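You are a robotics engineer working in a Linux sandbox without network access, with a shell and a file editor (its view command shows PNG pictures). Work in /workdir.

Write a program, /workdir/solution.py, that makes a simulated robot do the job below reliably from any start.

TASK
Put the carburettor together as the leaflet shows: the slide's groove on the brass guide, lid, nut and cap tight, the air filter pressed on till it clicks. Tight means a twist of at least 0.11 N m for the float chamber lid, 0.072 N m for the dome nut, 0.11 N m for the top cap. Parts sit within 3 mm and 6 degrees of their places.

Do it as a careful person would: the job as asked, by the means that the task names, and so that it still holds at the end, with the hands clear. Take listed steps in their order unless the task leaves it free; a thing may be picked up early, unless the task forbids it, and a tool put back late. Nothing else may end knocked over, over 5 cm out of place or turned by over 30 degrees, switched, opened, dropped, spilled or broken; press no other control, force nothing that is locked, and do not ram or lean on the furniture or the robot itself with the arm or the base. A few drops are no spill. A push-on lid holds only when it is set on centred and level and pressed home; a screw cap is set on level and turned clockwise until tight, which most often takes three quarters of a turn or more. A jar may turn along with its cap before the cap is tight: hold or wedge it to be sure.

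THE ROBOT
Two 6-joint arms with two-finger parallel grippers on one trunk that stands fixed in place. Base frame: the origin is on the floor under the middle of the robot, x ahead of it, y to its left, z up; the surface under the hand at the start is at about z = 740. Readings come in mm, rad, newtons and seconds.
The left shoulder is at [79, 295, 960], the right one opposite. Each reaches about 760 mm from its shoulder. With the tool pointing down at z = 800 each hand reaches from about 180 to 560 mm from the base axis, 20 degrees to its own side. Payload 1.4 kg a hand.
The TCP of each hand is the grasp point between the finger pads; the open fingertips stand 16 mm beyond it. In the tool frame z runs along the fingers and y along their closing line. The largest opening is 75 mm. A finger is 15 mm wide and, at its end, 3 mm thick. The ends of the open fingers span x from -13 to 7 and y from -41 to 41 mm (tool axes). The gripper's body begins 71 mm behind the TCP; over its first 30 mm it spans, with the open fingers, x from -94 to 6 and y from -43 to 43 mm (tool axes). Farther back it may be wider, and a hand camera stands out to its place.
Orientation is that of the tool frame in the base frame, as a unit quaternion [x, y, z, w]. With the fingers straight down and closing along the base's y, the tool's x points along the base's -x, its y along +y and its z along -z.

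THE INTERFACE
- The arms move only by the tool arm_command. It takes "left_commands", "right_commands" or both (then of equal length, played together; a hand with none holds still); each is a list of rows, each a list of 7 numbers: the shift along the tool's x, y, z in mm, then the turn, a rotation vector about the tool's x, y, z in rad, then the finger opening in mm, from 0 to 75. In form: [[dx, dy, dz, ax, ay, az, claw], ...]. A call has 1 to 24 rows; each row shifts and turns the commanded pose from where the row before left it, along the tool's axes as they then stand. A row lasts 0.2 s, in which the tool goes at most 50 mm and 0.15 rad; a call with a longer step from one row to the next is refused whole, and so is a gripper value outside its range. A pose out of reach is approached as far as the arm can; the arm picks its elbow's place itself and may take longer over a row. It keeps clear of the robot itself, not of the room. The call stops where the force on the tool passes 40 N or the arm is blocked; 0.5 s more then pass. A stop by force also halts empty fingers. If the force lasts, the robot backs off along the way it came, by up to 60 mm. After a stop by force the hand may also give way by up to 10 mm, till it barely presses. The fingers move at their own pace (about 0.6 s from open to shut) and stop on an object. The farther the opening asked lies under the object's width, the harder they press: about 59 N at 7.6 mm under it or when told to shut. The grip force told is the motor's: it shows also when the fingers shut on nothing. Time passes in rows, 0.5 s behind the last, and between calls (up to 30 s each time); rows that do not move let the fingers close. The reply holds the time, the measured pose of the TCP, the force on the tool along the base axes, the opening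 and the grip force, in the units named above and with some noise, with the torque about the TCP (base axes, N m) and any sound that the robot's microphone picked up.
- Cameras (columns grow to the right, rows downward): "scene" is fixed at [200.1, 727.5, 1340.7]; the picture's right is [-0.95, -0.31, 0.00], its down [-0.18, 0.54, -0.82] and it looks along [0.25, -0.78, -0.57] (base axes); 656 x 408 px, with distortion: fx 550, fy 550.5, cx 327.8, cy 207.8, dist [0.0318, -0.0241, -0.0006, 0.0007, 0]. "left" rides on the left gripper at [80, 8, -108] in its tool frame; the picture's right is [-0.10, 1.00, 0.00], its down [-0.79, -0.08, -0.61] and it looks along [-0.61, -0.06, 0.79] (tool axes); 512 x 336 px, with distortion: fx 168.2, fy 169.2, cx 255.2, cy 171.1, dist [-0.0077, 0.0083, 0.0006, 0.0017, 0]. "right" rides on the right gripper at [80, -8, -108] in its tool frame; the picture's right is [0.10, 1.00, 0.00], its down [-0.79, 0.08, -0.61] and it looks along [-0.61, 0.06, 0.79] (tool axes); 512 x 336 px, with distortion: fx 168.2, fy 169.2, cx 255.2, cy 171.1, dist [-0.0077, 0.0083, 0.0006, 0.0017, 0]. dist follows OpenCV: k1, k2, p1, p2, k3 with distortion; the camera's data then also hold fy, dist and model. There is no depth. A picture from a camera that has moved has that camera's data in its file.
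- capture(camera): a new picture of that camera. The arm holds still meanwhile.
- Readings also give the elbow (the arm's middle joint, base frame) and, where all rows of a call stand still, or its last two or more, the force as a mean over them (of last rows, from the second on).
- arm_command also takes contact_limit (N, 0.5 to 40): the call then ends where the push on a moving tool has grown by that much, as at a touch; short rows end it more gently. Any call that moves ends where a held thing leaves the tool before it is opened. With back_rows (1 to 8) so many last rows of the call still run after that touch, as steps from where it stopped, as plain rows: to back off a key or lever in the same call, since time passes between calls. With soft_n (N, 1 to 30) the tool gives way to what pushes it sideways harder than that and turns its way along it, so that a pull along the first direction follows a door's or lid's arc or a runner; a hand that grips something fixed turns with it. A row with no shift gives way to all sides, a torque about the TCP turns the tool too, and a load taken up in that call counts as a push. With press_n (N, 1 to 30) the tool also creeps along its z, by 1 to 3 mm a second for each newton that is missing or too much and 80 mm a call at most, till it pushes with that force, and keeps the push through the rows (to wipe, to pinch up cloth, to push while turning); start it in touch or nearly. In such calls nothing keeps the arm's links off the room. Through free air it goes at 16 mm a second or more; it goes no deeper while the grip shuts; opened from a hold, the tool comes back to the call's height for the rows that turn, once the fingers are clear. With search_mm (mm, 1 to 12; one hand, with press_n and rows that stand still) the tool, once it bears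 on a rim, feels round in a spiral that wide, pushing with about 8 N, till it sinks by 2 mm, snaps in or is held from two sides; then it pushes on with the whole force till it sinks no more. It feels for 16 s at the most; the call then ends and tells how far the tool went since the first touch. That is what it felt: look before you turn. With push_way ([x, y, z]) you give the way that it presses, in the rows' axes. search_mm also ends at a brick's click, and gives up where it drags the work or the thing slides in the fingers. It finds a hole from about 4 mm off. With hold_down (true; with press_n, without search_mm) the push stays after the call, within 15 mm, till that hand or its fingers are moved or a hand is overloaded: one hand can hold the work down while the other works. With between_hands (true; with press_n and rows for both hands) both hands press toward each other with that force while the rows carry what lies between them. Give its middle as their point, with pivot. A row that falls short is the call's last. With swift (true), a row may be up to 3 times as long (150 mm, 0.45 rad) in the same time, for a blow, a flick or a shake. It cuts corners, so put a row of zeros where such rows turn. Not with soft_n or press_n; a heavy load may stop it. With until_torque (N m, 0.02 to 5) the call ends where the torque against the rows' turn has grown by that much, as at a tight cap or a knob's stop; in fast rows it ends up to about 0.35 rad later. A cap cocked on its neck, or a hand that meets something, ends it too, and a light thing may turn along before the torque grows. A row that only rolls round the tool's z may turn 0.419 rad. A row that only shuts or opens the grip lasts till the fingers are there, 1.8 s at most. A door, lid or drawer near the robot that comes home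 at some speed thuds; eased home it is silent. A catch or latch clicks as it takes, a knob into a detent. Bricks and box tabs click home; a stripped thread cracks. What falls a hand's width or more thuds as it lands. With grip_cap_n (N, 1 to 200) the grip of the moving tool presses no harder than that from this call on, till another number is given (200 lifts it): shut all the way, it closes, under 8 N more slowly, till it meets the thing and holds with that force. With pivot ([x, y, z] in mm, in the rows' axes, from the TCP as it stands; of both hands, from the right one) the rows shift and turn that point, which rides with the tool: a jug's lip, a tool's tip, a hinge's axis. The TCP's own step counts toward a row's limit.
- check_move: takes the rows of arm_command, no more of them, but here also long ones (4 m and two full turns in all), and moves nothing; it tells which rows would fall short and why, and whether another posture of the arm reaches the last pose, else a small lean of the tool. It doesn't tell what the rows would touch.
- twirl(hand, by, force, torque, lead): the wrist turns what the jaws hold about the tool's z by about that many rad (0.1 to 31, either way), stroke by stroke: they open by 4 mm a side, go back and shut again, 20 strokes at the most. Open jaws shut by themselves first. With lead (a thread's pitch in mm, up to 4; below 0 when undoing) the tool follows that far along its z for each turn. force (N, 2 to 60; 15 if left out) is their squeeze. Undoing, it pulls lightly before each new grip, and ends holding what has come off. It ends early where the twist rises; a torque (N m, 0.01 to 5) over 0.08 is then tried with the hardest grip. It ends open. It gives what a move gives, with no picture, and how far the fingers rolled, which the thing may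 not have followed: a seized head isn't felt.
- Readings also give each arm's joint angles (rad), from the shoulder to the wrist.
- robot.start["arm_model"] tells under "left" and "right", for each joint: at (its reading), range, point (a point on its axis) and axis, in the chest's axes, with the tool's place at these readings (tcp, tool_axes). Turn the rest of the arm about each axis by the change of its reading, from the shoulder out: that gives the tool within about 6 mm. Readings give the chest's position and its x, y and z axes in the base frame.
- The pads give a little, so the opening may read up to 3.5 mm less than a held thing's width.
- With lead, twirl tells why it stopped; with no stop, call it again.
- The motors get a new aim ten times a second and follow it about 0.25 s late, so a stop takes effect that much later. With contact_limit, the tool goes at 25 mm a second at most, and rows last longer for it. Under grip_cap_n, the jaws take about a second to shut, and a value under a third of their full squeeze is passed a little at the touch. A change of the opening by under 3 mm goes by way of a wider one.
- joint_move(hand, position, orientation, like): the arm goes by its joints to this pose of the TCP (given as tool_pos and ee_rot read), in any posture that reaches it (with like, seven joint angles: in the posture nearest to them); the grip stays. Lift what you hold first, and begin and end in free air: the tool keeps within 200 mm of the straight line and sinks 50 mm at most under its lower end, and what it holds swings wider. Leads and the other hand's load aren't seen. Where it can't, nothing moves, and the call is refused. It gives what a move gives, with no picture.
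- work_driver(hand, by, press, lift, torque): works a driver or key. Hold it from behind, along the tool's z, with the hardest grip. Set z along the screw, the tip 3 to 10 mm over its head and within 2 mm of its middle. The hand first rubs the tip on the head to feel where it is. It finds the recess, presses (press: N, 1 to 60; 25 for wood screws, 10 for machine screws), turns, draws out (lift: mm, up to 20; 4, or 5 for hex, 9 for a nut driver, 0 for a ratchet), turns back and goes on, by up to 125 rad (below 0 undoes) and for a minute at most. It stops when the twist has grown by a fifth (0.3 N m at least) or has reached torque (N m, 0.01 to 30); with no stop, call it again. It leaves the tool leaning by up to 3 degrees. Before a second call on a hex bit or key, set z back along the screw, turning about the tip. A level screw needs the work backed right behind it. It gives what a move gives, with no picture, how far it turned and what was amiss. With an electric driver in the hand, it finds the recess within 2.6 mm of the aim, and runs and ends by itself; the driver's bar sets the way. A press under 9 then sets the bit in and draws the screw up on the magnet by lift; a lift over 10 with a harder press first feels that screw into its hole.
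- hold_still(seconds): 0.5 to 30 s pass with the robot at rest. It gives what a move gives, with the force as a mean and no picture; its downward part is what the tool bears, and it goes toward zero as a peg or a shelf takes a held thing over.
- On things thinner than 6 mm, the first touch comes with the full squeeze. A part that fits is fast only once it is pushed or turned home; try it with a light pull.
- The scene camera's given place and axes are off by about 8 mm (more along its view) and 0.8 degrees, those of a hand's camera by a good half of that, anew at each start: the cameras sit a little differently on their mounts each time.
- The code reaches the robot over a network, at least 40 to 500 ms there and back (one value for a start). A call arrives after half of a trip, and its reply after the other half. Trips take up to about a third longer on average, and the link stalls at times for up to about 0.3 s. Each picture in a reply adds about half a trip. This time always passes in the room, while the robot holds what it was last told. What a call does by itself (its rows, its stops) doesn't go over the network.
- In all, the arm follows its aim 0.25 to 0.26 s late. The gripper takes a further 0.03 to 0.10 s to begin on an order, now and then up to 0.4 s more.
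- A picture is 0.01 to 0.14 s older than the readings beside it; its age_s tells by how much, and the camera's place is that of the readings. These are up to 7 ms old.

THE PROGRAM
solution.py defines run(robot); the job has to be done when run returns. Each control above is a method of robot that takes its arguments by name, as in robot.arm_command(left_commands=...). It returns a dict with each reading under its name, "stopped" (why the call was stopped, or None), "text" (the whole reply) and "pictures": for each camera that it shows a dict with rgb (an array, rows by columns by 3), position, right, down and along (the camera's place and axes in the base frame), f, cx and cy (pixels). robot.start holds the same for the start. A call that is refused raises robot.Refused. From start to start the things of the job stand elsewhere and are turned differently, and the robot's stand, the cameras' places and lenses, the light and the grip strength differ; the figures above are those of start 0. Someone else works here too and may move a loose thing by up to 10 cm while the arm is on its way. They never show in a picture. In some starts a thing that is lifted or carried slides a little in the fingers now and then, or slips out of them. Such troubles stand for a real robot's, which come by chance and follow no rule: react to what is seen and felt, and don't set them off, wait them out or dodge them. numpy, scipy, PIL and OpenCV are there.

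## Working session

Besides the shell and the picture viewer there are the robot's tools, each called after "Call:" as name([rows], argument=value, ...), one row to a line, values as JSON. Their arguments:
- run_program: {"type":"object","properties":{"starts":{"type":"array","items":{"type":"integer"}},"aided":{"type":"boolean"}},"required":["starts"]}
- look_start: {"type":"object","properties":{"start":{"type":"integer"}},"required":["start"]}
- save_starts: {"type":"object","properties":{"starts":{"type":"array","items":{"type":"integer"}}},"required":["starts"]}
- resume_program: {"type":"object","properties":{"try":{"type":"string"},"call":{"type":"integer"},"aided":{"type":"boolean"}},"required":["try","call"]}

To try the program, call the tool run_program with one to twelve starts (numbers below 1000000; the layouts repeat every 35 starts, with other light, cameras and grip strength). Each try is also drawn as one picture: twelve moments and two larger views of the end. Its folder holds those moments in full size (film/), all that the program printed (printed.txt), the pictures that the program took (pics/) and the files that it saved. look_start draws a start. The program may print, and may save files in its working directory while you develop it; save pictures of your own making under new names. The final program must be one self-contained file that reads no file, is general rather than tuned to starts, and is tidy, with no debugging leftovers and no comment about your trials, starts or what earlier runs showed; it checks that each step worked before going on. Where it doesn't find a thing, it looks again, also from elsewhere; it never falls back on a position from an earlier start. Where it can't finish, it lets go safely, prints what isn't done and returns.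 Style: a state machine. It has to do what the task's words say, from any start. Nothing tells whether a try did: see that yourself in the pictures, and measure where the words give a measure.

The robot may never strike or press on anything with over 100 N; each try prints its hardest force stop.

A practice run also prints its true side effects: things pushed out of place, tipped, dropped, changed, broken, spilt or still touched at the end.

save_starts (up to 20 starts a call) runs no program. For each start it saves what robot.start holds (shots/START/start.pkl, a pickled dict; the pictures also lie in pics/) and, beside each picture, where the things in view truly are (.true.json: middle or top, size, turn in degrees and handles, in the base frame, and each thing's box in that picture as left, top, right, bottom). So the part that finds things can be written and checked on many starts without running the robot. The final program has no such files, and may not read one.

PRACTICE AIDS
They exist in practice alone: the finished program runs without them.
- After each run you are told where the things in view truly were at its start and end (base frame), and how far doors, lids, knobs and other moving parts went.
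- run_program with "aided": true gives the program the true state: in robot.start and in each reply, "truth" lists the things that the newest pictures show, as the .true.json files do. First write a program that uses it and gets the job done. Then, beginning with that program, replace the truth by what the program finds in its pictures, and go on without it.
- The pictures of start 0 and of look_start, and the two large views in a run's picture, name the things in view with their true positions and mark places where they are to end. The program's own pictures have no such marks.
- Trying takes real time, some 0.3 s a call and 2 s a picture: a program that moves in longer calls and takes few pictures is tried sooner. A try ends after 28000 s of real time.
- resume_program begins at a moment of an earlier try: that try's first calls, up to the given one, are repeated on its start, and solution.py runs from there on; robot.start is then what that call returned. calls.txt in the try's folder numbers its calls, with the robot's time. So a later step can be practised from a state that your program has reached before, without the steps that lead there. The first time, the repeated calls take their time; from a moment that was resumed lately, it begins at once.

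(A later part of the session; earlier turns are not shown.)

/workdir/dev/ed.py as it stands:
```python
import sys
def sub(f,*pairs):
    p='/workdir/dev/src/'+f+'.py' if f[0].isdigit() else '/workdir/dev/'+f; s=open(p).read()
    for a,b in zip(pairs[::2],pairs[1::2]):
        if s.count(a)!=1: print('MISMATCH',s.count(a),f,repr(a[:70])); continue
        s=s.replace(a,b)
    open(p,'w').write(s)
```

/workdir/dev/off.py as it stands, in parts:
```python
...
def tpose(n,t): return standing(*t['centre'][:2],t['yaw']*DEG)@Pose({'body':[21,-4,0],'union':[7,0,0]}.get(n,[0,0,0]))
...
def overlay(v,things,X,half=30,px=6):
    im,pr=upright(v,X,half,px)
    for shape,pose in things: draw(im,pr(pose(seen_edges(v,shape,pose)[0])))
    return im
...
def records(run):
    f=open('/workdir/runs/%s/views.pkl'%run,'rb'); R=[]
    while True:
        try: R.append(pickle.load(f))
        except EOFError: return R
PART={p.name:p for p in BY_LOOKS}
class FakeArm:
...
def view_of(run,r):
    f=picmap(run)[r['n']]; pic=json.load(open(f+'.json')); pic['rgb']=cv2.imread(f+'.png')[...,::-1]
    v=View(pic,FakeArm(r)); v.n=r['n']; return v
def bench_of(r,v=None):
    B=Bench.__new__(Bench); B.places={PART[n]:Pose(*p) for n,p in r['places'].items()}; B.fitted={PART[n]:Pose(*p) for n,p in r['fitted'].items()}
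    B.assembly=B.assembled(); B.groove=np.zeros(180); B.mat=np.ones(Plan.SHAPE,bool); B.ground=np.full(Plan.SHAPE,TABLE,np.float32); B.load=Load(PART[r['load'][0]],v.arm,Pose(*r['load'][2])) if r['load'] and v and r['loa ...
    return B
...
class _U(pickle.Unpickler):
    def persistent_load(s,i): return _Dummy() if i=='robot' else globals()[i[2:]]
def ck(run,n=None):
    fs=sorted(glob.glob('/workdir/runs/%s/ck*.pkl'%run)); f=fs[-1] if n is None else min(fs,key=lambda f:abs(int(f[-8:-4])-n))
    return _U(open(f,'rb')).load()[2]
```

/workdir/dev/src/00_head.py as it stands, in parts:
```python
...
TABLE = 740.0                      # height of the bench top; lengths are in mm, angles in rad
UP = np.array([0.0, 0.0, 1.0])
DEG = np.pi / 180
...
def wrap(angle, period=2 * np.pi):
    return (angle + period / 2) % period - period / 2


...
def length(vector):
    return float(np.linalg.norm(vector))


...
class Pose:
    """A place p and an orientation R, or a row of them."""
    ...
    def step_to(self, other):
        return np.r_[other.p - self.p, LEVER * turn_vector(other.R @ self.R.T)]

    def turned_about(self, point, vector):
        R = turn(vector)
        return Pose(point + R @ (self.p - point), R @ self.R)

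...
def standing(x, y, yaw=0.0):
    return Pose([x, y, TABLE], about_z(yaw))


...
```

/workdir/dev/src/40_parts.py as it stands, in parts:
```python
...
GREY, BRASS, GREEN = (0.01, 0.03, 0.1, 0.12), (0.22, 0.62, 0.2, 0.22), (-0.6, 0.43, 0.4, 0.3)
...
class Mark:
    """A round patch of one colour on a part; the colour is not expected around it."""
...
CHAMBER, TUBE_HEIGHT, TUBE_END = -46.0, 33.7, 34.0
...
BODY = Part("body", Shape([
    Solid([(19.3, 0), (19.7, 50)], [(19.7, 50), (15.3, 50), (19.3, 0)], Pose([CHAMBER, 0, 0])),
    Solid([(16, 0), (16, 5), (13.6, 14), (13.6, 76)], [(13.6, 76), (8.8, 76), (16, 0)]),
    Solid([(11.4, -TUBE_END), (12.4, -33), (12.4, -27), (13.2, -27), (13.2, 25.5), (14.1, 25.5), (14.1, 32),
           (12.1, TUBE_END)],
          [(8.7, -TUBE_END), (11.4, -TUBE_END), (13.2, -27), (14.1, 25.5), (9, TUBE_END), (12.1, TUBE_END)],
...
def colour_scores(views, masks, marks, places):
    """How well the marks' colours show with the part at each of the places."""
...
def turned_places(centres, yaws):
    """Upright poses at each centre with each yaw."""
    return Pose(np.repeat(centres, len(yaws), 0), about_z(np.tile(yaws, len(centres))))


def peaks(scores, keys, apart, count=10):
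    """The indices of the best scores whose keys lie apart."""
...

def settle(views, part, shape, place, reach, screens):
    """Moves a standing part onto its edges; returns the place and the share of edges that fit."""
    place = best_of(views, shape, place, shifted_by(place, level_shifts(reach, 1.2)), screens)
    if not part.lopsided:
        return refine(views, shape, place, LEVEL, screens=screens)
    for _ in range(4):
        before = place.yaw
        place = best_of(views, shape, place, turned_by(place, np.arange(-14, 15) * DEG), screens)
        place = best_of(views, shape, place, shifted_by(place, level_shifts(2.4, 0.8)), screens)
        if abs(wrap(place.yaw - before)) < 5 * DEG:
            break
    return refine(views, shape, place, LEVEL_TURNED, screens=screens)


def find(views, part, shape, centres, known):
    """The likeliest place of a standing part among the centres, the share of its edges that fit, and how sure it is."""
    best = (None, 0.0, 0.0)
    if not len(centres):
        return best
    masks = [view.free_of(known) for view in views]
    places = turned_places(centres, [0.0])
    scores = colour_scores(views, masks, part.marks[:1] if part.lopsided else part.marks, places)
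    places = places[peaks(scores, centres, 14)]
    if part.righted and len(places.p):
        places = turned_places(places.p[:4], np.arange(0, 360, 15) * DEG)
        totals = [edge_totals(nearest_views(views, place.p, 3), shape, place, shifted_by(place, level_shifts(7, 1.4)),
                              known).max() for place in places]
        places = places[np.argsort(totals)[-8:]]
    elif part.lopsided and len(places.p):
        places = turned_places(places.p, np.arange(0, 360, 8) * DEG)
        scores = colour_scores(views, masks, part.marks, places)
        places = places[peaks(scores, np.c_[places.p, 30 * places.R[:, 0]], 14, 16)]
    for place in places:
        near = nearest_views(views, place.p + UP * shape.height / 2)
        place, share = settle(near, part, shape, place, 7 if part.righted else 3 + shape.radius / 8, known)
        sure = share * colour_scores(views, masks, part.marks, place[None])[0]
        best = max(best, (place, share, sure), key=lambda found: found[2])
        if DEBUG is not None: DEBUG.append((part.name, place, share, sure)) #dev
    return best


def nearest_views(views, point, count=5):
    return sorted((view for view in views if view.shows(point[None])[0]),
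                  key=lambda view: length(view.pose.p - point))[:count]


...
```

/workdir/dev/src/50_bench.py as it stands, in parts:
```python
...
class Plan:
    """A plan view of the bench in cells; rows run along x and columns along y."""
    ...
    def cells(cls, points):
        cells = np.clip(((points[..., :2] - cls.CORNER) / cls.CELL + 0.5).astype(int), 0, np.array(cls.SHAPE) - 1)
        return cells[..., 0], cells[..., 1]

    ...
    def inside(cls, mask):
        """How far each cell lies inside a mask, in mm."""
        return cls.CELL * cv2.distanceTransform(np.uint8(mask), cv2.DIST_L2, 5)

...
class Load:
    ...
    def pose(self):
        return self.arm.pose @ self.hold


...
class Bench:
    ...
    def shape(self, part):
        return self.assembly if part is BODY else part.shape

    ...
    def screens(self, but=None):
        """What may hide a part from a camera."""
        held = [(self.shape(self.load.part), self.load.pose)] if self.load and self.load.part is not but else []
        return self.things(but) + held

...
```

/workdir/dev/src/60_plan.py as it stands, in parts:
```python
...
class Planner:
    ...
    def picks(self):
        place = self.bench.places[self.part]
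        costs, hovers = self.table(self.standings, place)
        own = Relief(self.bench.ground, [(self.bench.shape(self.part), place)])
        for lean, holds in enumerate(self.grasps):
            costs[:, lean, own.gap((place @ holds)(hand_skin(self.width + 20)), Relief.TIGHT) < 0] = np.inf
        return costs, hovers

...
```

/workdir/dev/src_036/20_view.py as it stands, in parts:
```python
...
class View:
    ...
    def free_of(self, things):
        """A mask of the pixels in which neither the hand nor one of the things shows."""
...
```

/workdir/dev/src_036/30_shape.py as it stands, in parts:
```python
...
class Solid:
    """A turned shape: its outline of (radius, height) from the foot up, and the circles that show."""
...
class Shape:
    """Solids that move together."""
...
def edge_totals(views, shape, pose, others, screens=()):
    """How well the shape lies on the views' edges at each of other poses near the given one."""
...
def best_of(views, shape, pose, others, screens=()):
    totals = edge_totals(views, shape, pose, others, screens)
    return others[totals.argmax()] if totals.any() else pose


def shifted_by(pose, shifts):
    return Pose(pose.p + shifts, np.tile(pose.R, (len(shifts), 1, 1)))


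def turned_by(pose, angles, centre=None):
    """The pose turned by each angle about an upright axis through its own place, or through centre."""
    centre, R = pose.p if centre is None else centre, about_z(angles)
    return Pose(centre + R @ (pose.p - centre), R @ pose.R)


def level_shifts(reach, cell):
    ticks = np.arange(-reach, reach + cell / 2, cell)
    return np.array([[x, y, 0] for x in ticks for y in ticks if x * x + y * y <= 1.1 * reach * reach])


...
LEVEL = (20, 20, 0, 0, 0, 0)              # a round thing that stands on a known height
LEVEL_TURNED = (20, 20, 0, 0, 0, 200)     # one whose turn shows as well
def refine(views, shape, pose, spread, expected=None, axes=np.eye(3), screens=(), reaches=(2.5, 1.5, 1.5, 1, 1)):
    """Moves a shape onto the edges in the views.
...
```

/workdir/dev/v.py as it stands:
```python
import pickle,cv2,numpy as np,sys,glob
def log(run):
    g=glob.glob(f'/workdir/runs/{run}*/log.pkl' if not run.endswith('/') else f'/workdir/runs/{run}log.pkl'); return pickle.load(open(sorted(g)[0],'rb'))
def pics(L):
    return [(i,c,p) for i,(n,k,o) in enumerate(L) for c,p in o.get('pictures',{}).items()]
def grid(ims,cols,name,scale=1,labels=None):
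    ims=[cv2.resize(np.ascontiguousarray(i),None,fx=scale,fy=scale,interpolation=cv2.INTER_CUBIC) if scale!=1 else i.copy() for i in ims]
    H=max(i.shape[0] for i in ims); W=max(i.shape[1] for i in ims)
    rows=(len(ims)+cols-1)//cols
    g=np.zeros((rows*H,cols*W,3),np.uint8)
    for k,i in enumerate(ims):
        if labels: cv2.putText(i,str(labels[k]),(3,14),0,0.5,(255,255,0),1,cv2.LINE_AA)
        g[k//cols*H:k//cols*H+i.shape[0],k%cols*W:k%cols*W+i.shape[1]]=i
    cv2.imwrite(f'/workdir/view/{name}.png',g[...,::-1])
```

View /workdir/runs/037_start10/film.png

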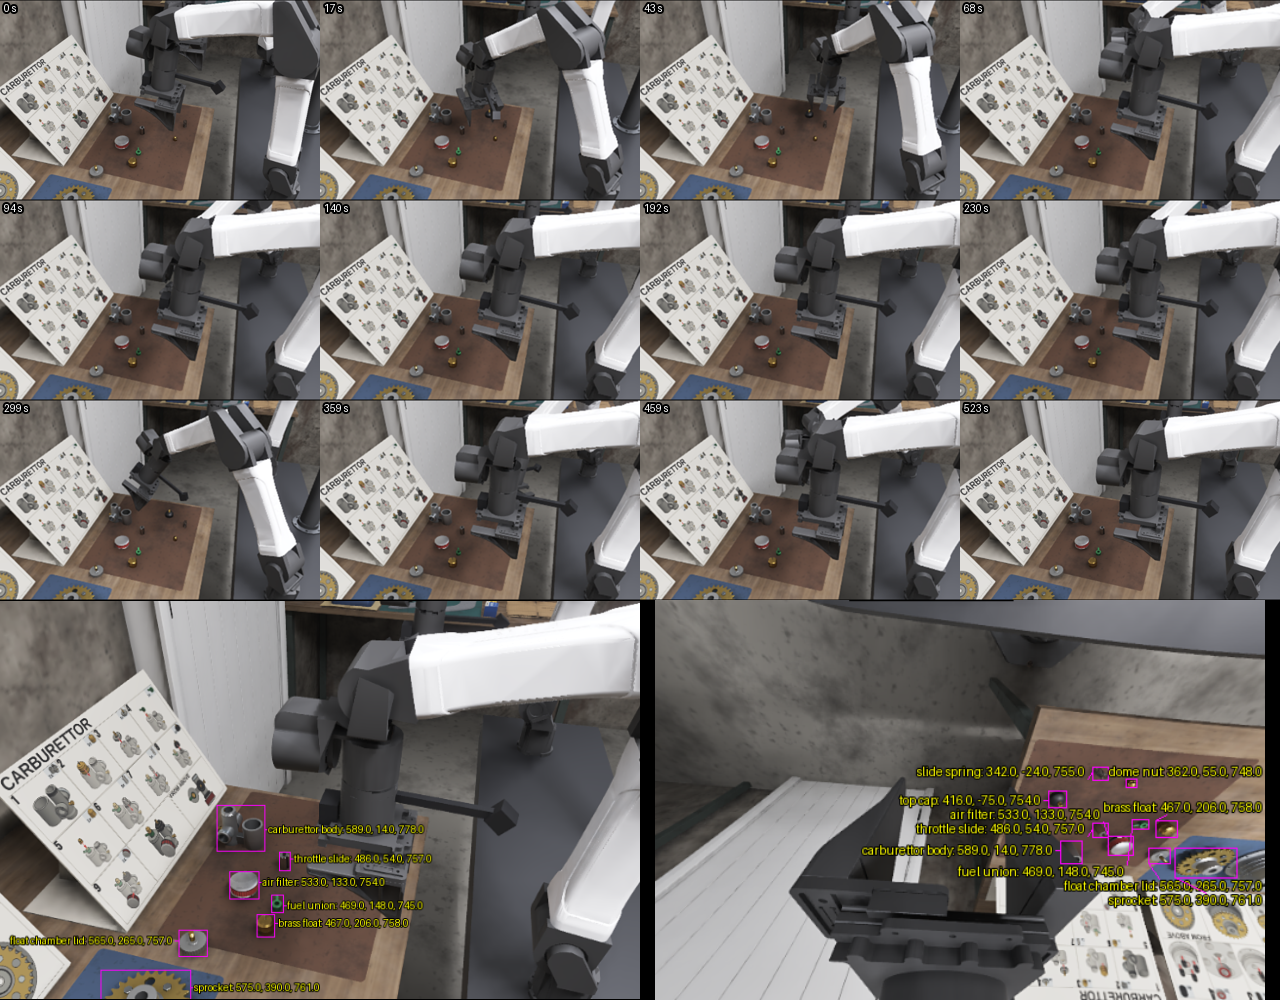

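```bash
cd /workdir/dev; cat > t35.py <<'E'
from off import *
run='037_start10'; J=ck(run,119); B=J.bench; R=records(run)
V=[view_of(run,r) for r in R if 83<r['n']<=119]
print([(v.n,v.pose.p.round()) for v in V])
P=standing(618,9.2,0)
masks=[v.free_of([]) for v in V]
print('on mat',Plan.inside(~B.mat)[Plan.cells(P.p)])
print([colour_scores(V,masks,[m],P[None]) for m in BODY.marks])
centres = np.array([(x, y, TABLE) for x in range(140, 760, 4) for y in range(-360, 360, 4)], float)
on=Plan.inside(~B.mat)[Plan.cells(centres)]<10; c=centres[on]
pl=turned_places(c,[0.]); sc=colour_scores(V,masks,BODY.marks[:1],pl)
print([(c[i,:2],round(sc[i],2)) for i in peaks(sc,c,14,20)])
print(settle(nearest_views(V,P.p+38*UP),BODY,BODY.shape,P,5,[])[1])
grid([overlay(v,[(BODY.shape,P)],P.p+[-20,0,38],60,3) for v in nearest_views(V,P.p+38*UP,6)],3) if 0 else None
ims=[overlay(v,[(BODY.shape,P)],P.p+[-20,0,38],60,3) for v in nearest_views(V,P.p+38*UP,6)]
cv2.imwrite('/workdir/view/a.png',np.vstack([np.hstack(ims[:3]),np.hstack(ims[3:6])])[...,::-1])
E
python t35.py
```

```text
[(86, array([194.,  87., 980.])), (88, array([293., 193., 957.])), (91, array([355.,  72., 942.])), (93, array([321.,  18., 977.])), (96, array([369.,  49., 921.])), (99, array([266., 130., 928.])), (104, array([189., -87., 988.])), (106, array([ 287., -199.,  961.])), (109, array([347., -70., 944.])), (111, array([319., -15., 983.])), (114, array([361., -50., 923.])), (117, array([ 261., -139.,  932.]))]
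on mat 0.0
[array([0.53]), array([0.61]), array([0.95])]
[(array([ 444., -168.]), np.float64(0.64)), (array([556.,   8.]), np.float64(0.61)), (array([ 488., -156.]), np.float64(0.61)), (array([ 460., -168.]), np.float64(0.6)), (array([ 476., -164.]), np.float64(0.6)), (array([580., 144.]), np.float64(0.59)), (array([ 504., -156.]), np.float64(0.59)), (array([620.,  96.]), np.float64(0.59)), (array([624., -92.]), np.float64(0.58)), (array([ 516., -168.]), np.float64(0.58)), (array([588.,  56.]), np.float64(0.58)), (array([572., 128.]), np.float64(0.58)), (array([636., -80.]), np.float64(0.58)), (array([624., -28.]), np.float64(0.58)), (array([648., 100.]), np.float64(0.58)), (array([612., -16.]), np.float64(0.57)), (array([ 496., -168.]), np.float64(0.57)), (array([632.,  20.]), np.float64(0.57)), (array([584.,  80.]), np.float64(0.57)), (array([600.,  16.]), np.float64(0.57))]
0.5479106604287829
```

View /workdir/view/a.png

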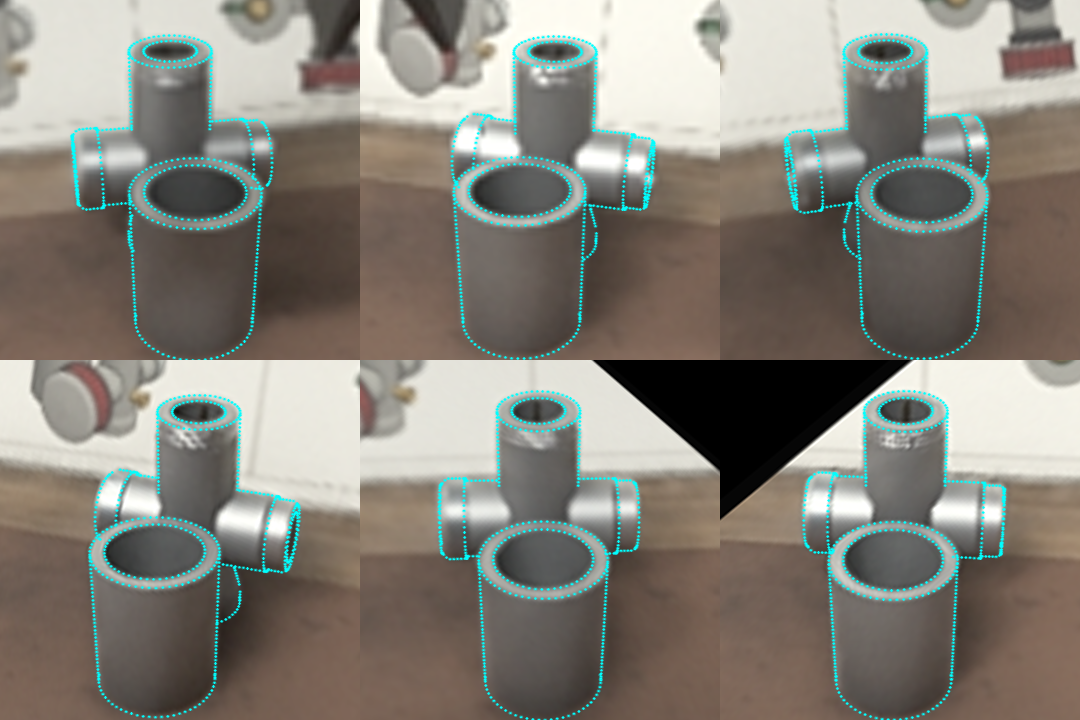

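```bash
cd /workdir/dev; sed -n 1,18p src/40_parts.py; sed -n '/^class View/,/^class BenchMap/p' src/20_view.py
```

```text
# ---------------------------------------------------------------- the parts

# Colours as log(red / green) and log(green / blue), and how far each may stray.
GREY, BRASS, GREEN = (0.01, 0.03, 0.1, 0.12), (0.22, 0.62, 0.2, 0.22), (-0.6, 0.43, 0.4, 0.3)
WIRE = (0.095, 0.09, 0.07, 0.06)
RIGHTING = 75 * DEG              # the hand swings a toppled part up so far; the rest it falls by itself


class Mark:
    """A round patch of one colour on a part; the colour is not expected around it."""

    def __init__(self, colour, height, radius, x=0.0, around=0.6):
        inside = np.vstack([[0, 0, height], circle(0.7 * radius, height, 6)])
        self.colour, self.around = colour, around
        self.points = np.vstack([inside, circle(radius + 4, height, 8)]) + [x, 0, 0]


@dataclass(eq=False)
class View:
    """A picture without lens distortion and colour cast, with the place of its camera."""

    def __init__(self, picture, arm):
        self.arm, self.q, self.opening = arm, arm.q, arm.opening
        self.pose = arm.pose @ arm.mount
        self.K = np.array([[picture["f"], 0, picture["cx"]], [0, picture["fy"], picture["cy"]], [0, 0, 1]])
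        self.size = picture["rgb"].shape[1::-1]
        maps = cv2.initUndistortRectifyMap(self.K, np.array(picture["dist"], float), None, self.K,
                                           self.size, cv2.CV_32FC1)
        rgb = cv2.remap(picture["rgb"].astype(np.float32), *maps, cv2.INTER_CUBIC)
        inside = cv2.remap(np.ones(maps[0].shape, np.uint8), *maps, cv2.INTER_NEAREST)
        self.valid = cv2.erode(inside, np.ones((5, 5), np.uint8), borderValue=0)
        self.rgb = (np.maximum(rgb, 0) + 2) / arm.cast
        self.light = np.log(self.rgb @ np.float32([0.4, 0.45, 0.15]))
        smooth = np.log(blur(self.rgb, 0.8))
        self.red, self.yellow = smooth[..., 0] - smooth[..., 1], smooth[..., 1] - smooth[..., 2]
        bench = (self.red > 0.13) & (self.red < 0.42) & (self.yellow > 0.08) & (self.yellow < 0.42)
        bench = cv2.morphologyEx(bench.astype(np.uint8), cv2.MORPH_OPEN, np.ones((3, 3), np.uint8))
        self.bench = cv2.morphologyEx(bench, cv2.MORPH_CLOSE, np.ones((3, 3), np.uint8)) & self.valid
        tones = blur(self.rgb @ np.float32([[0.35, 2, 0], [0.45, -2, 1.6], [0.2, 0, -1.6]]), 0.6)
        level = blur(tones[..., 0], 3)[..., None] + 15
        self.slopes = [cv2.Scharr(tones, -1, *way) / 32 / level for way in ((1, 0), (0, 1))]
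        self.past_hand = None

    @property
    def tool(self):
        return self.pose @ self.arm.mount.inverse()

    def shows(self, points):
        """Which points lie inside the picture and not behind the hand."""
        pixels = self.project(points)
        inside = ((pixels > 3) & (pixels < np.array(self.size) - 4)).all(1)
        ahead = (points - self.pose.p) @ self.pose.R[:, 2] > 20
        return inside & ahead & ~Hand(self.tool, self.opening).hides(points, self.pose.p)

    def free_of(self, things):
        """A mask of the pixels in which neither the hand nor one of the things shows."""
        if self.past_hand is None:
            rows, columns = np.mgrid[2:self.size[1]:4, 2:self.size[0]:4]
            far = self.pose(300 * self.rays(np.c_[columns.ravel(), rows.ravel()]))
            hidden = Hand(self.tool, self.opening).hides(far, self.pose.p, 2.5).reshape(rows.shape)
            self.past_hand = cv2.resize(np.uint8(~hidden), self.size) & self.valid
        free = self.past_hand.copy()
        for shape, place in things:
            for solid in shape.solids:
                points = place(solid.skin[::3])
                if ((points - self.pose.p) @ self.pose.R[:, 2]).min() > 15:
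                    hull = cv2.convexHull(self.project(points).round().astype(np.int32))
                    cv2.fillConvexPoly(free, hull, 0)
                    cv2.polylines(free, [hull], True, 0, 2)
        return free.astype(np.float32)

    def likeness(self, colour, pixels):
        red, yellow, red_spread, yellow_spread = colour
        return np.exp(-((self.sample(self.red, pixels) - red) / red_spread) ** 2
                      - ((self.sample(self.yellow, pixels) - yellow) / yellow_spread) ** 2)

    def project(self, points, camera=None):
        camera = camera or self.pose
        local = (points - camera.p) @ camera.R
        return (local / np.maximum(local[..., 2:], 1.0)) @ self.K[:2].T

    def rays(self, pixels):
        """Unit rays through the pixels, in the camera's own axes."""
        return unit(np.c_[pixels, np.ones(len(pixels))] @ np.linalg.inv(self.K).T)

    def sample(self, image, pixels):
        pixels = np.asarray(pixels, np.float32)
        flat = pixels.reshape(-1, pixels.shape[-2], 2) if pixels.ndim > 2 else pixels[None]
        values = cv2.remap(image, flat, None, cv2.INTER_LINEAR)
        return values.reshape(pixels.shape[:-1] + image.shape[2:])

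    def from_above(self, image, corner, shape, height=TABLE, cell=1.0):
        """The image laid on a level plane; rows run along x and columns along y from corner."""
        plane = np.array([[0, cell, corner[0]], [cell, 0, corner[1]], [0, 0, height]])
        plane[:, 2] -= self.pose.p
        to_camera = self.pose.R.T @ plane
        flat = cv2.warpPerspective(image, self.K @ to_camera, shape[::-1],
                                   flags=cv2.INTER_LINEAR | cv2.WARP_INVERSE_MAP)
        a, b, c = to_camera[2]
        depth = (a * np.arange(shape[1]) + b * np.arange(shape[0])[:, None] + c).astype(np.float32)
        flat[depth < 10] = 0
        return flat, np.maximum(depth, 10)


class BenchMap:
```

```bash
cd /workdir/dev; cp -r src src_037; python - <<'E'
from ed import sub
sub('40_parts','''    scores = colour_scores(views, masks, part.marks[:1] if part.lopsided else part.marks, places)
''','''    scores = colour_scores(views, masks, [mark for mark in part.marks if mark.on_axis], places)
''','''        self.colour, self.around = colour, around
''','''        self.colour, self.around, self.on_axis = colour, around, x == 0
''','''    [Mark(GREY, 75, 13.6, around=0.4), Mark(GREY, 49, 19.7, CHAMBER), Mark(GREY, 40, 13.6, around=0)],
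''','''    [Mark(GREY, 75, 13.6, around=0.4), Mark(GREY, 49, 19.7, CHAMBER), Mark(GREY, 40, 13.6, around=0),
     Mark(GREY, 12, 12, around=0)],
''')
sub('60_plan','''        picks[:, -1] = np.inf
''','''        picks[:, -1] += 5
''')
E
cat > t36.py <<'E'
# body search on recorded surveys and single views
from off import *
import off
centres = np.array([(x, y, TABLE) for x in range(140, 760, 4) for y in range(-360, 360, 4)], float)
for run in sorted(glob.glob('/workdir/runs/037_start*'))+sorted(glob.glob('/workdir/runs/036_start*')):
    run=os.path.basename(run)
    try: R=records(run)
    except Exception: continue
    groups=[]; 
    for r in R:
        if r['state']=='SURVEY':
            if groups and r['n']-groups[-1][-1]['n']<9 and len(groups[-1])<12: groups[-1].append(r)
            else: groups.append([r])
    out=''
    for g in groups[:3]:
        if len(g)<8 or 'body' not in g[-1]['truth'] : continue
        try: V=[view_of(run,r) for r in g]; J=ck(run,g[-1]['n'])
        except Exception as e: continue
        B=bench_of(g[-1]); mat=J.bench.mat
        c=centres[Plan.inside(~mat)[Plan.cells(centres)]<10]; t=tpose('body',g[-1]['truth']['body']) 
        pl=turned_places(c,[0.]); masks=[v.free_of([]) for v in V]
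        sc=colour_scores(V,masks,[m for m in BODY.marks if m.on_axis],pl); pk=peaks(sc,c,14)
        P,share,sure=find(V,BODY,B.assembly,c,[])
        rank=int(np.argmin([length(c[i]-P.p) for i in pk]))
        out+=' | rank %d d %.0f %.2f %.2f'%(rank,length((P.p-t.p)[:2]),share,sure)
    print(run,out,flush=True)
E
python t36.py
```

```text
037_start1 
037_start10 
037_start11 
037_start13 
037_start14 
037_start15 
037_start16 
037_start4 
037_start6 
037_start7 
037_start8 
037_start9 
036_start0 
036_start12 
036_start2 
036_start27 
036_start3 
036_start5 
```

```bash
cd /workdir/dev; python - <<'E'
from off import *
R=records('037_start10'); print([(r['n'],r['state'],list(r['truth'])[:3]) for r in R[:14]])
E
sed -n 1,200p devlog.py | cut -c1-200
```

```text
[(10, 'SURVEY', ['body', 'float', 'union']), (4, 'SURVEY', ['body', 'float', 'union']), (27, 'SURVEY', ['body', 'float', 'union']), (6, 'SURVEY', ['body', 'float', 'union']), (21, 'SURVEY', ['body', 'float', 'union']), (33, 'SURVEY', ['body', 'float', 'union']), (23, 'SURVEY', ['body', 'float', 'union']), (8, 'SURVEY', ['body', 'float', 'union']), (16, 'SURVEY', ['body', 'float', 'union']), (30, 'SURVEY', ['body', 'float', 'union']), (25, 'SURVEY', ['body', 'float', 'union']), (13, 'SURVEY', ['body', 'float', 'union']), (45, 'SURVEY', ['body', 'float', 'union']), (47, 'SURVEY', ['body', 'float', 'union'])]


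# ================================================================ development only
import pickle, time as _time, traceback, os, glob, json, sys
np.set_printoptions(precision=1, suppress=True, linewidth=200)
DEBUG = None; MOST_TROUBLES = 6
class _D: robot=None; snaps=0; out=open('log.txt','w',buffering=1); views=open('views.pkl','wb'); calls=open('calls.pkl','wb'); arms=[]; state=''; step=''; truth={}; marks=[]
class Logged:
    def __init__(s,robot): s._r=robot; s.start=robot.start; s.Refused=robot.Refused; s.t0=_time.time(); s.n=0; s.pics=0; s.time=0; s.last=robot.start; s.see(robot.start)
    def see(s,o):
        if o.get('truth') is not None: _D.truth={t['name'].split()[-1]:t for t in o['truth']}
    def __getattr__(s,n):
        if n.startswith('__'): raise AttributeError(n)
        def f(**k):
            s.n+=1
            o=getattr(s._r,n)(**k); s.time=o.get('time',s.time); s.pics+=n=='capture'; s.see(o)
            if n=='capture': s.last=o
            pickle.dump((s.n,n,_D.state,{a:b for a,b in o.items() if a.startswith(('left_','right_','time'))},{a.side:(a.aim,a.bias,a.friction) for a in _D.arms}),_D.calls); _D.calls.flush()
            x={a:b for a,b in o.items() if not a.startswith(('left_','right_','chest','left joints','right joints')) and a not in('text','time','pictures','truth','taken','stops so far') and b}
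            if x: note('   [%s]'%n,x)
            return o
        return f
def note(*a): print('%4d %5.0f'%(_D.robot.n,_D.robot.time),*a,file=_D.out)
def truly(part):
    t=_D.truth.get(part.name)
    return '' if not t else 'TRUE(%s %d,%d z%d y%d t%d)'%(part.name[:3],*t['centre'][:2],t['foot_top_z'][0]-740,t['yaw'],t['tilt'])
def versus(part,pose):
    if part.righted:
        t=_D.truth.get(part.twin.name); return t and 'vs(%.0f %.0f tilt %d yaw %d mine %d)'%(*(pose.p[:2]-t['centre'][:2]),t['tilt'],t['yaw'],pose.yaw/DEG)
    t=_D.truth.get(part.name)
    if not t: return ''
    mid=pose({'body':[-21,4,38],'union':[-7,0,5.4]}.get(part.name,[0,0,part.shape.height/2]))
    d=mid-t['centre']
    return 'vs(%.1f %.1f %.1f%s%s)'%(*d,' y%.0f'%(wrap(pose.yaw-t['yaw']*DEG)/DEG) if part.keyed else '',' TILT%d'%t['tilt'] if t['tilt']>1 else '')
def _flat(P): return (P.p,P.R)
def keep(B,v):
    a=v.arm
    pickle.dump(dict(n=v.n,side=a.side,pose=_flat(v.pose),q=v.q,opening=v.opening,mount=_flat(a.mount),cast=a.cast,state=_D.state,step=_D.step,
        places={p.name:_flat(P) for p,P in B.places.items()},fitted={p.name:_flat(P) for p,P in B.fitted.items()},
        load=B.load and (B.load.part.name,B.load.arm.side,_flat(B.load.hold)),truth=v.truth),_D.views); _D.views.flush()
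_capture=Bench.capture
def _cap(self,arm):
    v=_capture(self,arm); v.n=_D.robot.n; v.truth=_D.truth; return v
Bench.capture=_cap
def snap(*a): pass
class _P(pickle.Pickler):
    def persistent_id(s,o):
        if isinstance(o,Logged): return 'robot'
        if isinstance(o,Part): return 'c:'+o.name.upper()
        if isinstance(o,type) and globals().get(o.__name__) is o and o.__module__==__name__: return 'c:'+o.__name__
class _U(pickle.Unpickler):
    def persistent_load(s,i): return _D.robot if i=='robot' else globals()[i[2:]]
def entered(job,state):
    _D.arms=job.bench.arms; _D.state=state.name; _D.step=job.step.name if job.done!=STEPS else ''
    note(state.name,_D.step)
    if state is State.CHOOSE and job.tries==0: _D.marks.append('%s@%d'%(_D.step[:3],_D.robot.n))
    if state is State.RECOVER or state is State.CHOOSE and (job.tries==0 or job.step is FILTER if job.done!=STEPS else False):
        job.bench.link.readings=dict(job.bench.link.readings,pictures={})
        _P(open('ck%04d.pkl'%_D.robot.n,'wb')).dump((_D.robot.n,state.name,job))
def run(robot):
    _D.robot=robot=Logged(robot)
    try:
        if RESUME:
            robot.n,name,job=_U(open(RESUME,'rb')).load(); job.run(State[name])
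        else: Job(robot).run()
    except Exception: traceback.print_exc(file=sys.stdout,limit=-3); traceback.print_exc(file=_D.out)
    finally: print(*_D.marks,'calls',robot.n,'pics',robot.pics,'real %.0f s'%(_time.time()-robot.t0),'cpu %.0f'%_time.process_time())
```

```bash
cd /workdir/dev; sed -i 's/    try: R=records(run)/    try: R=sorted(records(run),key=lambda r:r["n"])/; s/except Exception as e: continue/except Exception as e: out+=" E "+str(e)[:40]; continue/' t36.py; python t36.py
```

```text
037_start1  E 'TOPPLED CAP' E 'TOPPLED LID' E 'TOPPLED FLOAT'
037_start10  | rank 3 d 8 0.56 0.41 | rank 0 d 8 0.54 0.40 | rank 3 d 8 0.55 0.39
037_start11  | rank 0 d 4 0.49 0.35 E 'TOPPLED SLIDE' E 'TOPPLED SLIDE'
037_start13  E 'TOPPLED CAP' E 'TOPPLED CAP' E 'TOPPLED CAP'
037_start14  | rank 9 d 4 0.46 0.30 | rank 0 d 5 0.46 0.33 | rank 0 d 5 0.43 0.31
037_start15  | rank 2 d 10 0.57 0.39 E 'TOPPLED SLIDE' E 'TOPPLED SLIDE'
037_start16  E 'TOPPLED CAP' E 'TOPPLED CAP' E 'TOPPLED CAP'
037_start4  | rank 0 d 12 0.56 0.45 | rank 0 d 11 0.54 0.35
037_start6  | rank 0 d 7 0.57 0.44 | rank 0 d 6 0.60 0.40 | rank 0 d 5 0.51 0.36
037_start7  | rank 0 d 13 0.56 0.41 | rank 0 d 13 0.48 0.30
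037_start8  | rank 0 d 3 0.57 0.42 | rank 0 d 4 0.51 0.27
037_start9  E 'TOPPLED CAP' E 'TOPPLED CAP' E 'TOPPLED CAP'
036_start0  | rank 0 d 7 0.54 0.37
036_start12  | rank 0 d 6 0.48 0.36
036_start2  | rank 0 d 12 0.53 0.39
036_start27  | rank 0 d 11 0.53 0.41 | rank 0 d 12 0.50 0.28
036_start3  | rank 3 d 4 0.46 0.35 | rank 0 d 308 0.12 0.07 | rank 0 d 325 0.11 0.07
036_start5  | rank 0 d 14 0.58 0.45
```

```bash
cd /workdir/dev; cat > t35.py <<'E'
from off import *
centres = np.array([(x, y, TABLE) for x in range(140, 760, 4) for y in range(-360, 360, 4)], float)
for run,k in (('037_start14',0),('037_start10',2),('036_start3',0),('036_start3',1)):
    R=sorted(records(run),key=lambda r:r['n']); groups=[]
    for r in R:
        if r['state']=='SURVEY':
            if groups and r['n']-groups[-1][-1]['n']<9 and len(groups[-1])<12: groups[-1].append(r)
            else: groups.append([r])
    g=groups[k]; V=[view_of(run,r) for r in g]; mat=ck(run,g[-1]['n']).bench.mat
    c=centres[Plan.inside(~mat)[Plan.cells(centres)]<10]; t=tpose('body',g[-1]['truth']['body']); print(run,t.p,g[-1]['truth']['body']['tilt'],list(g[-1]['fitted']))
    pl=turned_places(c,[0.]); masks=[v.free_of([]) for v in V]
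    S=np.array([colour_scores(V,masks,[m],pl) for m in BODY.marks if m.on_axis])
    for nm,sc in (('mean',S.mean(0)),('geo',S.prod(0)**(1/3))):
        for i in peaks(sc,c,14)[:5]: print('  ',nm,c[i,:2],S[:,i],'d %.0f'%length(c[i]-t.p))
    near=np.linalg.norm(c-t.p,axis=1)<14; i=np.flatnonzero(near)[S.mean(0)[near].argmax()] if near.any() else None
    if i is not None: print('   true',c[i,:2],S[:,i])
E
python t35.py
```

```text
037_start14 [481.07 106.15 740.  ] 0 []
   mean [468. 112.] [0.59 0.84 0.53] d 14
   mean [ 300. -216.] [0.49 0.81 0.56] d 370
   mean [ 352. -216.] [0.56 0.77 0.53] d 347
   mean [ 632. -140.] [0.51 0.55 0.79] d 289
   mean [ 316. -216.] [0.47 0.8  0.54] d 362
   geo [468. 112.] [0.59 0.84 0.53] d 14
   geo [ 352. -216.] [0.56 0.77 0.53] d 347
   geo [ 300. -216.] [0.49 0.81 0.56] d 370
   geo [ 636. -140.] [0.52 0.62 0.69] d 291
   geo [ 316. -216.] [0.47 0.8  0.54] d 362
   true [472. 112.] [0.61 0.77 0.57]
037_start10 [610.07  10.37 740.  ] 0 []
   mean [648.  24.] [0.56 0.92 0.9 ] d 40
   mean [648.   8.] [0.56 0.88 0.93] d 38
   mean [636.  16.] [0.56 0.93 0.85] d 27
   mean [624.   8.] [0.54 0.94 0.84] d 14
   mean [636.   0.] [0.54 0.89 0.83] d 28
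   geo [648.  24.] [0.56 0.92 0.9 ] d 40
   geo [648.   8.] [0.56 0.88 0.93] d 38
   geo [636.  16.] [0.56 0.93 0.85] d 27
   geo [620.  12.] [0.55 0.94 0.82] d 10
   geo [636.   0.] [0.54 0.89 0.83] d 28
   true [620.  12.] [0.55 0.94 0.82]
036_start3 [501.96  21.41 740.  ] 0 []
   mean [576. 136.] [0.53 0.86 0.87] d 136
   mean [576. 116.] [0.52 0.86 0.86] d 120
   mean [580.  64.] [0.56 0.84 0.84] d 89
   mean [504.  24.] [0.66 0.81 0.76] d 3
   mean [588.   4.] [0.5  0.86 0.86] d 88
   geo [504.  24.] [0.66 0.81 0.76] d 3
   geo [576. 136.] [0.53 0.86 0.87] d 136
   geo [580.  64.] [0.56 0.84 0.84] d 89
   geo [576. 116.] [0.52 0.86 0.86] d 120
   geo [580. 100.] [0.51 0.85 0.86] d 111
   true [504.  24.] [0.66 0.81 0.76]
036_start3 [286.75  58.3  740.  ] 0 ['float']
   mean [584.  64.] [0.56 0.86 0.83] d 297
   mean [592. -20.] [0.53 0.85 0.84] d 315
   mean [580.  84.] [0.53 0.83 0.82] d 294
   mean [588.   0.] [0.51 0.85 0.82] d 307
   mean [576. 124.] [0.49 0.83 0.85] d 297
   geo [584.  64.] [0.56 0.86 0.83] d 297
   geo [592. -20.] [0.53 0.85 0.84] d 315
   geo [288.  64.] [0.66 0.76 0.75] d 6
   geo [580.  84.] [0.53 0.83 0.82] d 294
   geo [588.   0.] [0.51 0.85 0.82] d 307
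   true [288.  64.] [0.66 0.76 0.75]
```

```bash
cd /workdir/dev; python - <<'E'
from ed import sub
sub('40_parts','''    scores = colour_scores(views, masks, [mark for mark in part.marks if mark.on_axis], places)
    places = places[peaks(scores, centres, 14)]
    if part.righted and len(places.p):
        places = turned_places(places.p[:4], np.arange(0, 360, 15) * DEG)
        totals = [edge_totals(nearest_views(views, place.p, 3), shape, place, shifted_by(place, level_shifts(7, 1.4)),
                              known).max() for place in places]
        places = places[np.argsort(totals)[-8:]]
    elif part.lopsided and len(places.p):
        places = turned_places(places.p, np.arange(0, 360, 8) * DEG)
''','''    scores = colour_scores(views, masks, [mark for mark in part.marks if mark.x == 0], places)
    places = places[peaks(scores, centres, 14, 4 if part.righted else 60 if part.lopsided else 10)]
    if part.righted and len(places.p):
        places = best_on_edges(views, shape, turned_places(places.p, np.arange(0, 360, 15) * DEG), 7, known)
    elif part.lopsided and len(places.p):
        places = best_on_edges(views, Shape(shape.solids[:1]), places, 11, known)
        places = turned_places(places.p, np.arange(0, 360, 8) * DEG)
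''','''        self.colour, self.around, self.on_axis = colour, around, x == 0
''','''        self.colour, self.around, self.x = colour, around, x
''','''def settle(views, part,''','''def best_on_edges(views, shape, places, reach, screens):
    """Those eight of the places at which the shape lies best on edges, each shifted to where it does."""
    options = []
    for place in places:
        others = shifted_by(place, level_shifts(reach, 1.4))
        totals = edge_totals(nearest_views(views, place.p, 3), shape, place, others, screens)
        options.append((totals.max(), others[totals.argmax()]))
    best = [place for _, place in sorted(options, key=lambda option: option[0])[-8:]]
    return Pose([place.p for place in best], [place.R for place in best])


def settle(views, part,''','''        place = best_of(views, shape, place, turned_by(place, np.arange(-14, 15) * DEG), screens)
''','''        for pivot in sorted({mark.x for mark in part.marks}):
            others = turned_by(place, np.arange(-24, 25) * DEG, place([pivot, 0, 0]))
            place = best_of(views, shape, place, others, screens)
''','''    Solid([(19.3, 0), (19.7, 50)], [(19.7, 50), (15.3, 50), (19.3, 0)], Pose([CHAMBER, 0, 0])),
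    Solid([(16, 0), (16, 5), (13.6, 14), (13.6, 76)], [(13.6, 76), (8.8, 76), (16, 0)]),
''','''    Solid([(16, 0), (16, 5), (13.6, 14), (13.6, 76)], [(13.6, 76), (8.8, 76), (16, 0)]),
    Solid([(19.3, 0), (19.7, 50)], [(19.7, 50), (15.3, 50), (19.3, 0)], Pose([CHAMBER, 0, 0])),
''')
E
sed -i "s/if isinstance(o,Part): return 'c:'+o.name.upper()/if isinstance(o,Part): return 'c:'+o.name.upper()/; s/def persistent_load(s,i): return _D.robot if i=='robot' else globals()\[i\[2:\]\]/def persistent_load(s,i): return _D.robot if i=='robot' else globals()[i[10:]].twin if 'TOPPLED' in i else globals()[i[2:]]/" devlog.py
sed -i "s/def persistent_load(s,i): return _Dummy() if i=='robot' else globals()\[i\[2:\]\]/def persistent_load(s,i): return _Dummy() if i=='robot' else globals()[i[10:]].twin if 'TOPPLED' in i else globals()[i[2:]]/" off.py
sed -i 's/ if m.on_axis/ if m.x==0/; s/pk=peaks(sc,c,14)/pk=peaks(sc,c,14,100); t0=time.time()/; s/%.2f %.2f.%(rank,length((P.p-t.p)\[:2\]),share,sure)/%.2f %.2f y%.0f %.1fs'"'"'%(rank,length((P.p-t.p)[:2]),share,sure,wrap(P.yaw-t.yaw)\/DEG,time.time()-t0)/' t36.py; python t36.py
```

```text
Traceback (most recent call last):
  File "/workdir/dev/t36.py", line 19, in <module>
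    B=bench_of(g[-1]); mat=J.bench.mat
  File "/workdir/dev/off.py", line 75, in bench_of
    B=Bench.__new__(Bench); B.places={PART[n]:Pose(*p) for n,p in r['places'].items()}; B.fitted={PART[n]:Pose(*p) for n,p in r['fitted'].items()}
                                      ~~~~^^^
KeyError: 'toppled cap'
```

```bash
cd /workdir/dev; sed -i 's/^PART={p.name:p for p in BY_LOOKS}/PART={p.name:p for p in BY_LOOKS+[p.twin for p in BY_LOOKS if p.twin]}/' off.py; python t36.py
```

```text
037_start1  | rank 0 d 17 0.57 0.42 y-0 7.2s | rank 0 d 17 0.54 0.40 y-0 6.8s | rank 1 d 17 0.57 0.41 y-0 7.6s
037_start10  | rank 3 d 8 0.56 0.41 y-1 8.7s | rank 0 d 8 0.54 0.40 y-0 7.6s | rank 3 d 8 0.55 0.39 y-1 8.5s
037_start11  | rank 0 d 4 0.49 0.35 y0 9.9s | rank 0 d 3 0.45 0.25 y-0 13.4s | rank 0 d 4 0.43 0.29 y-0 14.9s
037_start13  | rank 0 d 6 0.55 0.40 y0 8.0s | rank 0 d 7 0.56 0.39 y0 7.3s | rank 0 d 7 0.59 0.43 y0 7.9s
037_start14  | rank 9 d 4 0.45 0.29 y-0 7.8s | rank 0 d 5 0.46 0.33 y-0 12.3s | rank 0 d 5 0.43 0.31 y-0 12.0s
037_start15  | rank 2 d 10 0.57 0.39 y0 6.0s | rank 0 d 8 0.55 0.34 y-0 10.4s | rank 0 d 7 0.54 0.34 y0 11.9s
037_start16  | rank 0 d 13 0.56 0.43 y-1 5.7s | rank 0 d 13 0.51 0.39 y-1 6.6s | rank 0 d 11 0.44 0.29 y-0 6.9s
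037_start4  | rank 0 d 12 0.56 0.45 y0 6.2s | rank 0 d 11 0.54 0.35 y-1 12.7s
037_start6  | rank 0 d 7 0.57 0.44 y-0 8.1s | rank 0 d 6 0.60 0.40 y1 7.3s | rank 0 d 5 0.51 0.36 y1 11.3s
037_start7  | rank 0 d 13 0.56 0.41 y1 6.6s | rank 0 d 13 0.48 0.30 y0 11.8s
037_start8  | rank 0 d 3 0.56 0.41 y-0 6.3s | rank 0 d 4 0.50 0.26 y-0 12.0s
037_start9  | rank 0 d 3 0.45 0.37 y0 6.4s | rank 0 d 3 0.51 0.41 y0 6.2s | rank 0 d 3 0.55 0.44 y0 7.6s
036_start0  | rank 0 d 7 0.54 0.37 y-0 7.4s
036_start12  | rank 0 d 6 0.50 0.37 y-1 7.0s
036_start2  | rank 0 d 12 0.53 0.39 y0 6.6s
036_start27  | rank 0 d 11 0.54 0.41 y0 7.1s | rank 0 d 12 0.50 0.28 y-0 12.5s
036_start3  | rank 3 d 4 0.46 0.35 y0 6.9s | rank 7 d 3 0.48 0.28 y-0 8.0s | rank 4 d 3 0.51 0.32 y-0 8.0s
036_start5  | rank 0 d 14 0.57 0.44 y0 6.5s
```

```bash
cd /workdir/dev; cat > t37.py <<'E'
from off import *
rng=np.random.default_rng(0); errs=[]; t0=time.time()
for run in ('037_start4','037_start6','037_start8','037_start14','037_start7','037_start11'):
    R=[r for r in records(run) if r['state'] in('STRAIGHTEN','CHECK','SCREW','INSERT') and 'body' in r['places'] and 'body' in r['truth'] and r['truth']['body']['tilt']<1]
    for r in R[::8]:
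        v=view_of(run,r); B=bench_of(r,v); P=B.places[BODY]; ty=r['truth']['body']['yaw']*DEG
        P0,s0=settle([v],BODY,B.assembly,P,4,B.screens(BODY))
        if abs(wrap(P0.yaw-ty))>2*DEG: print(run,r['n'],r['state'],r['step'],'unperturbed %.1f %.2f'%(wrap(P0.yaw-ty)/DEG,s0)); continue
        a=rng.choice([-1,1])*rng.uniform(6,22)*DEG; piv=rng.choice([0,CHAMBER])
        Q,s=settle([v],BODY,B.assembly,P0.turned_about(P0([piv,0,0]),UP*a),4,B.screens(BODY))
        errs.append((abs(wrap(Q.yaw-P0.yaw))/DEG,s))
        if errs[-1][0]>2: print(run,r['n'],r['state'],r['step'],'pivot',piv,'a %.0f'%(a/DEG),'err %.1f share %.2f vs %.2f'%(*errs[-1],s0))
print(len(errs),time.time()-t0)
E
python t37.py
```

```text
037_start4 707 SCREW nut unperturbed 131.0 0.14
037_start6 54 INSERT float pivot -46.0 a -16 err 15.0 share 0.43 vs 0.64
037_start6 1035 SCREW nut unperturbed 94.9 0.24
037_start11 669 SCREW nut unperturbed 51.7 0.24
74 19.085758686065674
```

```bash
cd /workdir/dev; python - <<'E'
from ed import sub
s=open('src/40_parts.py').read()
a=s.index('def settle('); b=s.index('def find(')
s=s[:a]+'''def settle(views, part, shape, place, reach, screens):
    """Moves a standing part onto its edges; returns the place and the share of edges that fit."""
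    place = best_of(views, shape, place, moves_of(place, part, reach, 1.2), screens)
    for _ in range(5 * part.lopsided):
        before, place = place, best_of(views, shape, place, moves_of(place, part, 3.2, 0.8), screens)
        if length(before.step_to(place) * [1, 1, 0, 0, 0, 0.2]) < 1:
            break
    return refine(views, shape, place, LEVEL_TURNED if part.lopsided else LEVEL, screens=screens)


'''+s[b:]
s=s.replace('''def settle(''','''def moves_of(place, part, reach, cell):
    """A place shifted every way and, if the part's turn shows, turned about each of its marks."""
    pivots = sorted({mark.x for mark in part.marks if part.lopsided})
    turns = [turned_by(place, np.arange(-24, 25) * DEG, place([x, 0, 0])) for x in pivots]
    return joined([shifted_by(place, level_shifts(reach, cell))] + turns)


def settle(''')
s=s.replace('''    best = [place for _, place in sorted(options, key=lambda option: option[0])[-8:]]
    return Pose([place.p for place in best], [place.R for place in best])
''','''    return joined([place[None] for _, place in sorted(options, key=lambda option: option[0])[-8:]])
''')
open('src/40_parts.py','w').write(s)
sub('30_shape','''def shifted_by(''','''def joined(rows):
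    return Pose(np.concatenate([row.p for row in rows]), np.concatenate([row.R for row in rows]))


def shifted_by(''')
E
sed -i 's/R\[::8\]/R[::3]/' t37.py; python t37.py & python t36.py | cut -c1-150; wait
```

```text
037_start4 792 SCREW nut unperturbed 88.3 0.40
037_start6 376 INSERT nut pivot -46.0 a -19 err 27.8 share 0.39 vs 0.55
037_start8 499 SCREW nut unperturbed 93.4 0.23
037_start14 327 SCREW lid unperturbed 32.9 0.24
037_start14 841 INSERT slide pivot -46.0 a -22 err 24.1 share 0.27 vs 0.46
037_start7 307 INSERT nut pivot -46.0 a -19 err 26.4 share 0.47 vs 0.64
037_start11 81 INSERT float pivot 0.0 a 22 err 22.7 share 0.28 vs 0.53
198 44.04246640205383
037_start1  | rank 0 d 17 0.57 0.42 y-0 7.5s | rank 0 d 17 0.54 0.40 y-0 6.5s | rank 1 d 17 0.57 0.41 y-0 7.5s
037_start10  | rank 3 d 8 0.56 0.41 y-1 7.9s | rank 0 d 8 0.54 0.40 y-0 6.3s | rank 3 d 8 0.55 0.39 y-1 8.2s
037_start11  | rank 0 d 4 0.49 0.35 y0 7.6s | rank 0 d 3 0.45 0.25 y-0 10.9s | rank 0 d 4 0.43 0.29 y-0 11.1s
037_start13  | rank 0 d 6 0.55 0.40 y0 8.1s | rank 0 d 7 0.56 0.39 y0 7.1s | rank 0 d 7 0.59 0.43 y0 7.5s
037_start14  | rank 9 d 4 0.45 0.29 y-0 7.5s | rank 0 d 5 0.46 0.33 y-0 12.5s | rank 0 d 5 0.43 0.31 y-0 12.3s
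037_start15  | rank 2 d 10 0.57 0.39 y0 6.8s | rank 0 d 8 0.55 0.34 y-0 10.5s | rank 0 d 7 0.54 0.34 y0 11.6s
037_start16  | rank 0 d 13 0.56 0.43 y-1 6.6s | rank 0 d 13 0.52 0.39 y-1 7.6s | rank 0 d 11 0.44 0.29 y-0 8.7s
037_start4  | rank 0 d 12 0.56 0.45 y0 7.0s | rank 0 d 11 0.54 0.35 y-1 13.2s
037_start6  | rank 0 d 7 0.57 0.44 y-0 8.6s | rank 0 d 6 0.60 0.40 y1 9.0s | rank 0 d 5 0.51 0.37 y1 13.2s
037_start7  | rank 0 d 13 0.56 0.41 y1 7.6s | rank 0 d 13 0.48 0.30 y0 12.9s
037_start8  | rank 0 d 3 0.56 0.41 y-0 7.0s | rank 0 d 4 0.50 0.26 y-0 12.4s
037_start9  | rank 0 d 3 0.45 0.37 y0 6.9s | rank 0 d 3 0.51 0.41 y0 7.0s | rank 0 d 3 0.55 0.44 y0 8.5s
036_start0  | rank 0 d 7 0.54 0.37 y-0 7.1s
036_start12  | rank 0 d 6 0.50 0.37 y-1 7.9s
036_start2  | rank 0 d 12 0.53 0.39 y0 7.0s
036_start27  | rank 0 d 11 0.54 0.41 y0 7.6s | rank 0 d 12 0.50 0.28 y-0 11.3s
036_start3  | rank 3 d 4 0.46 0.35 y0 7.2s | rank 7 d 3 0.48 0.28 y-0 8.0s | rank 4 d 3 0.50 0.32 y-0 8.9s
036_start5  | rank 0 d 14 0.57 0.44 y0 7.0s
```

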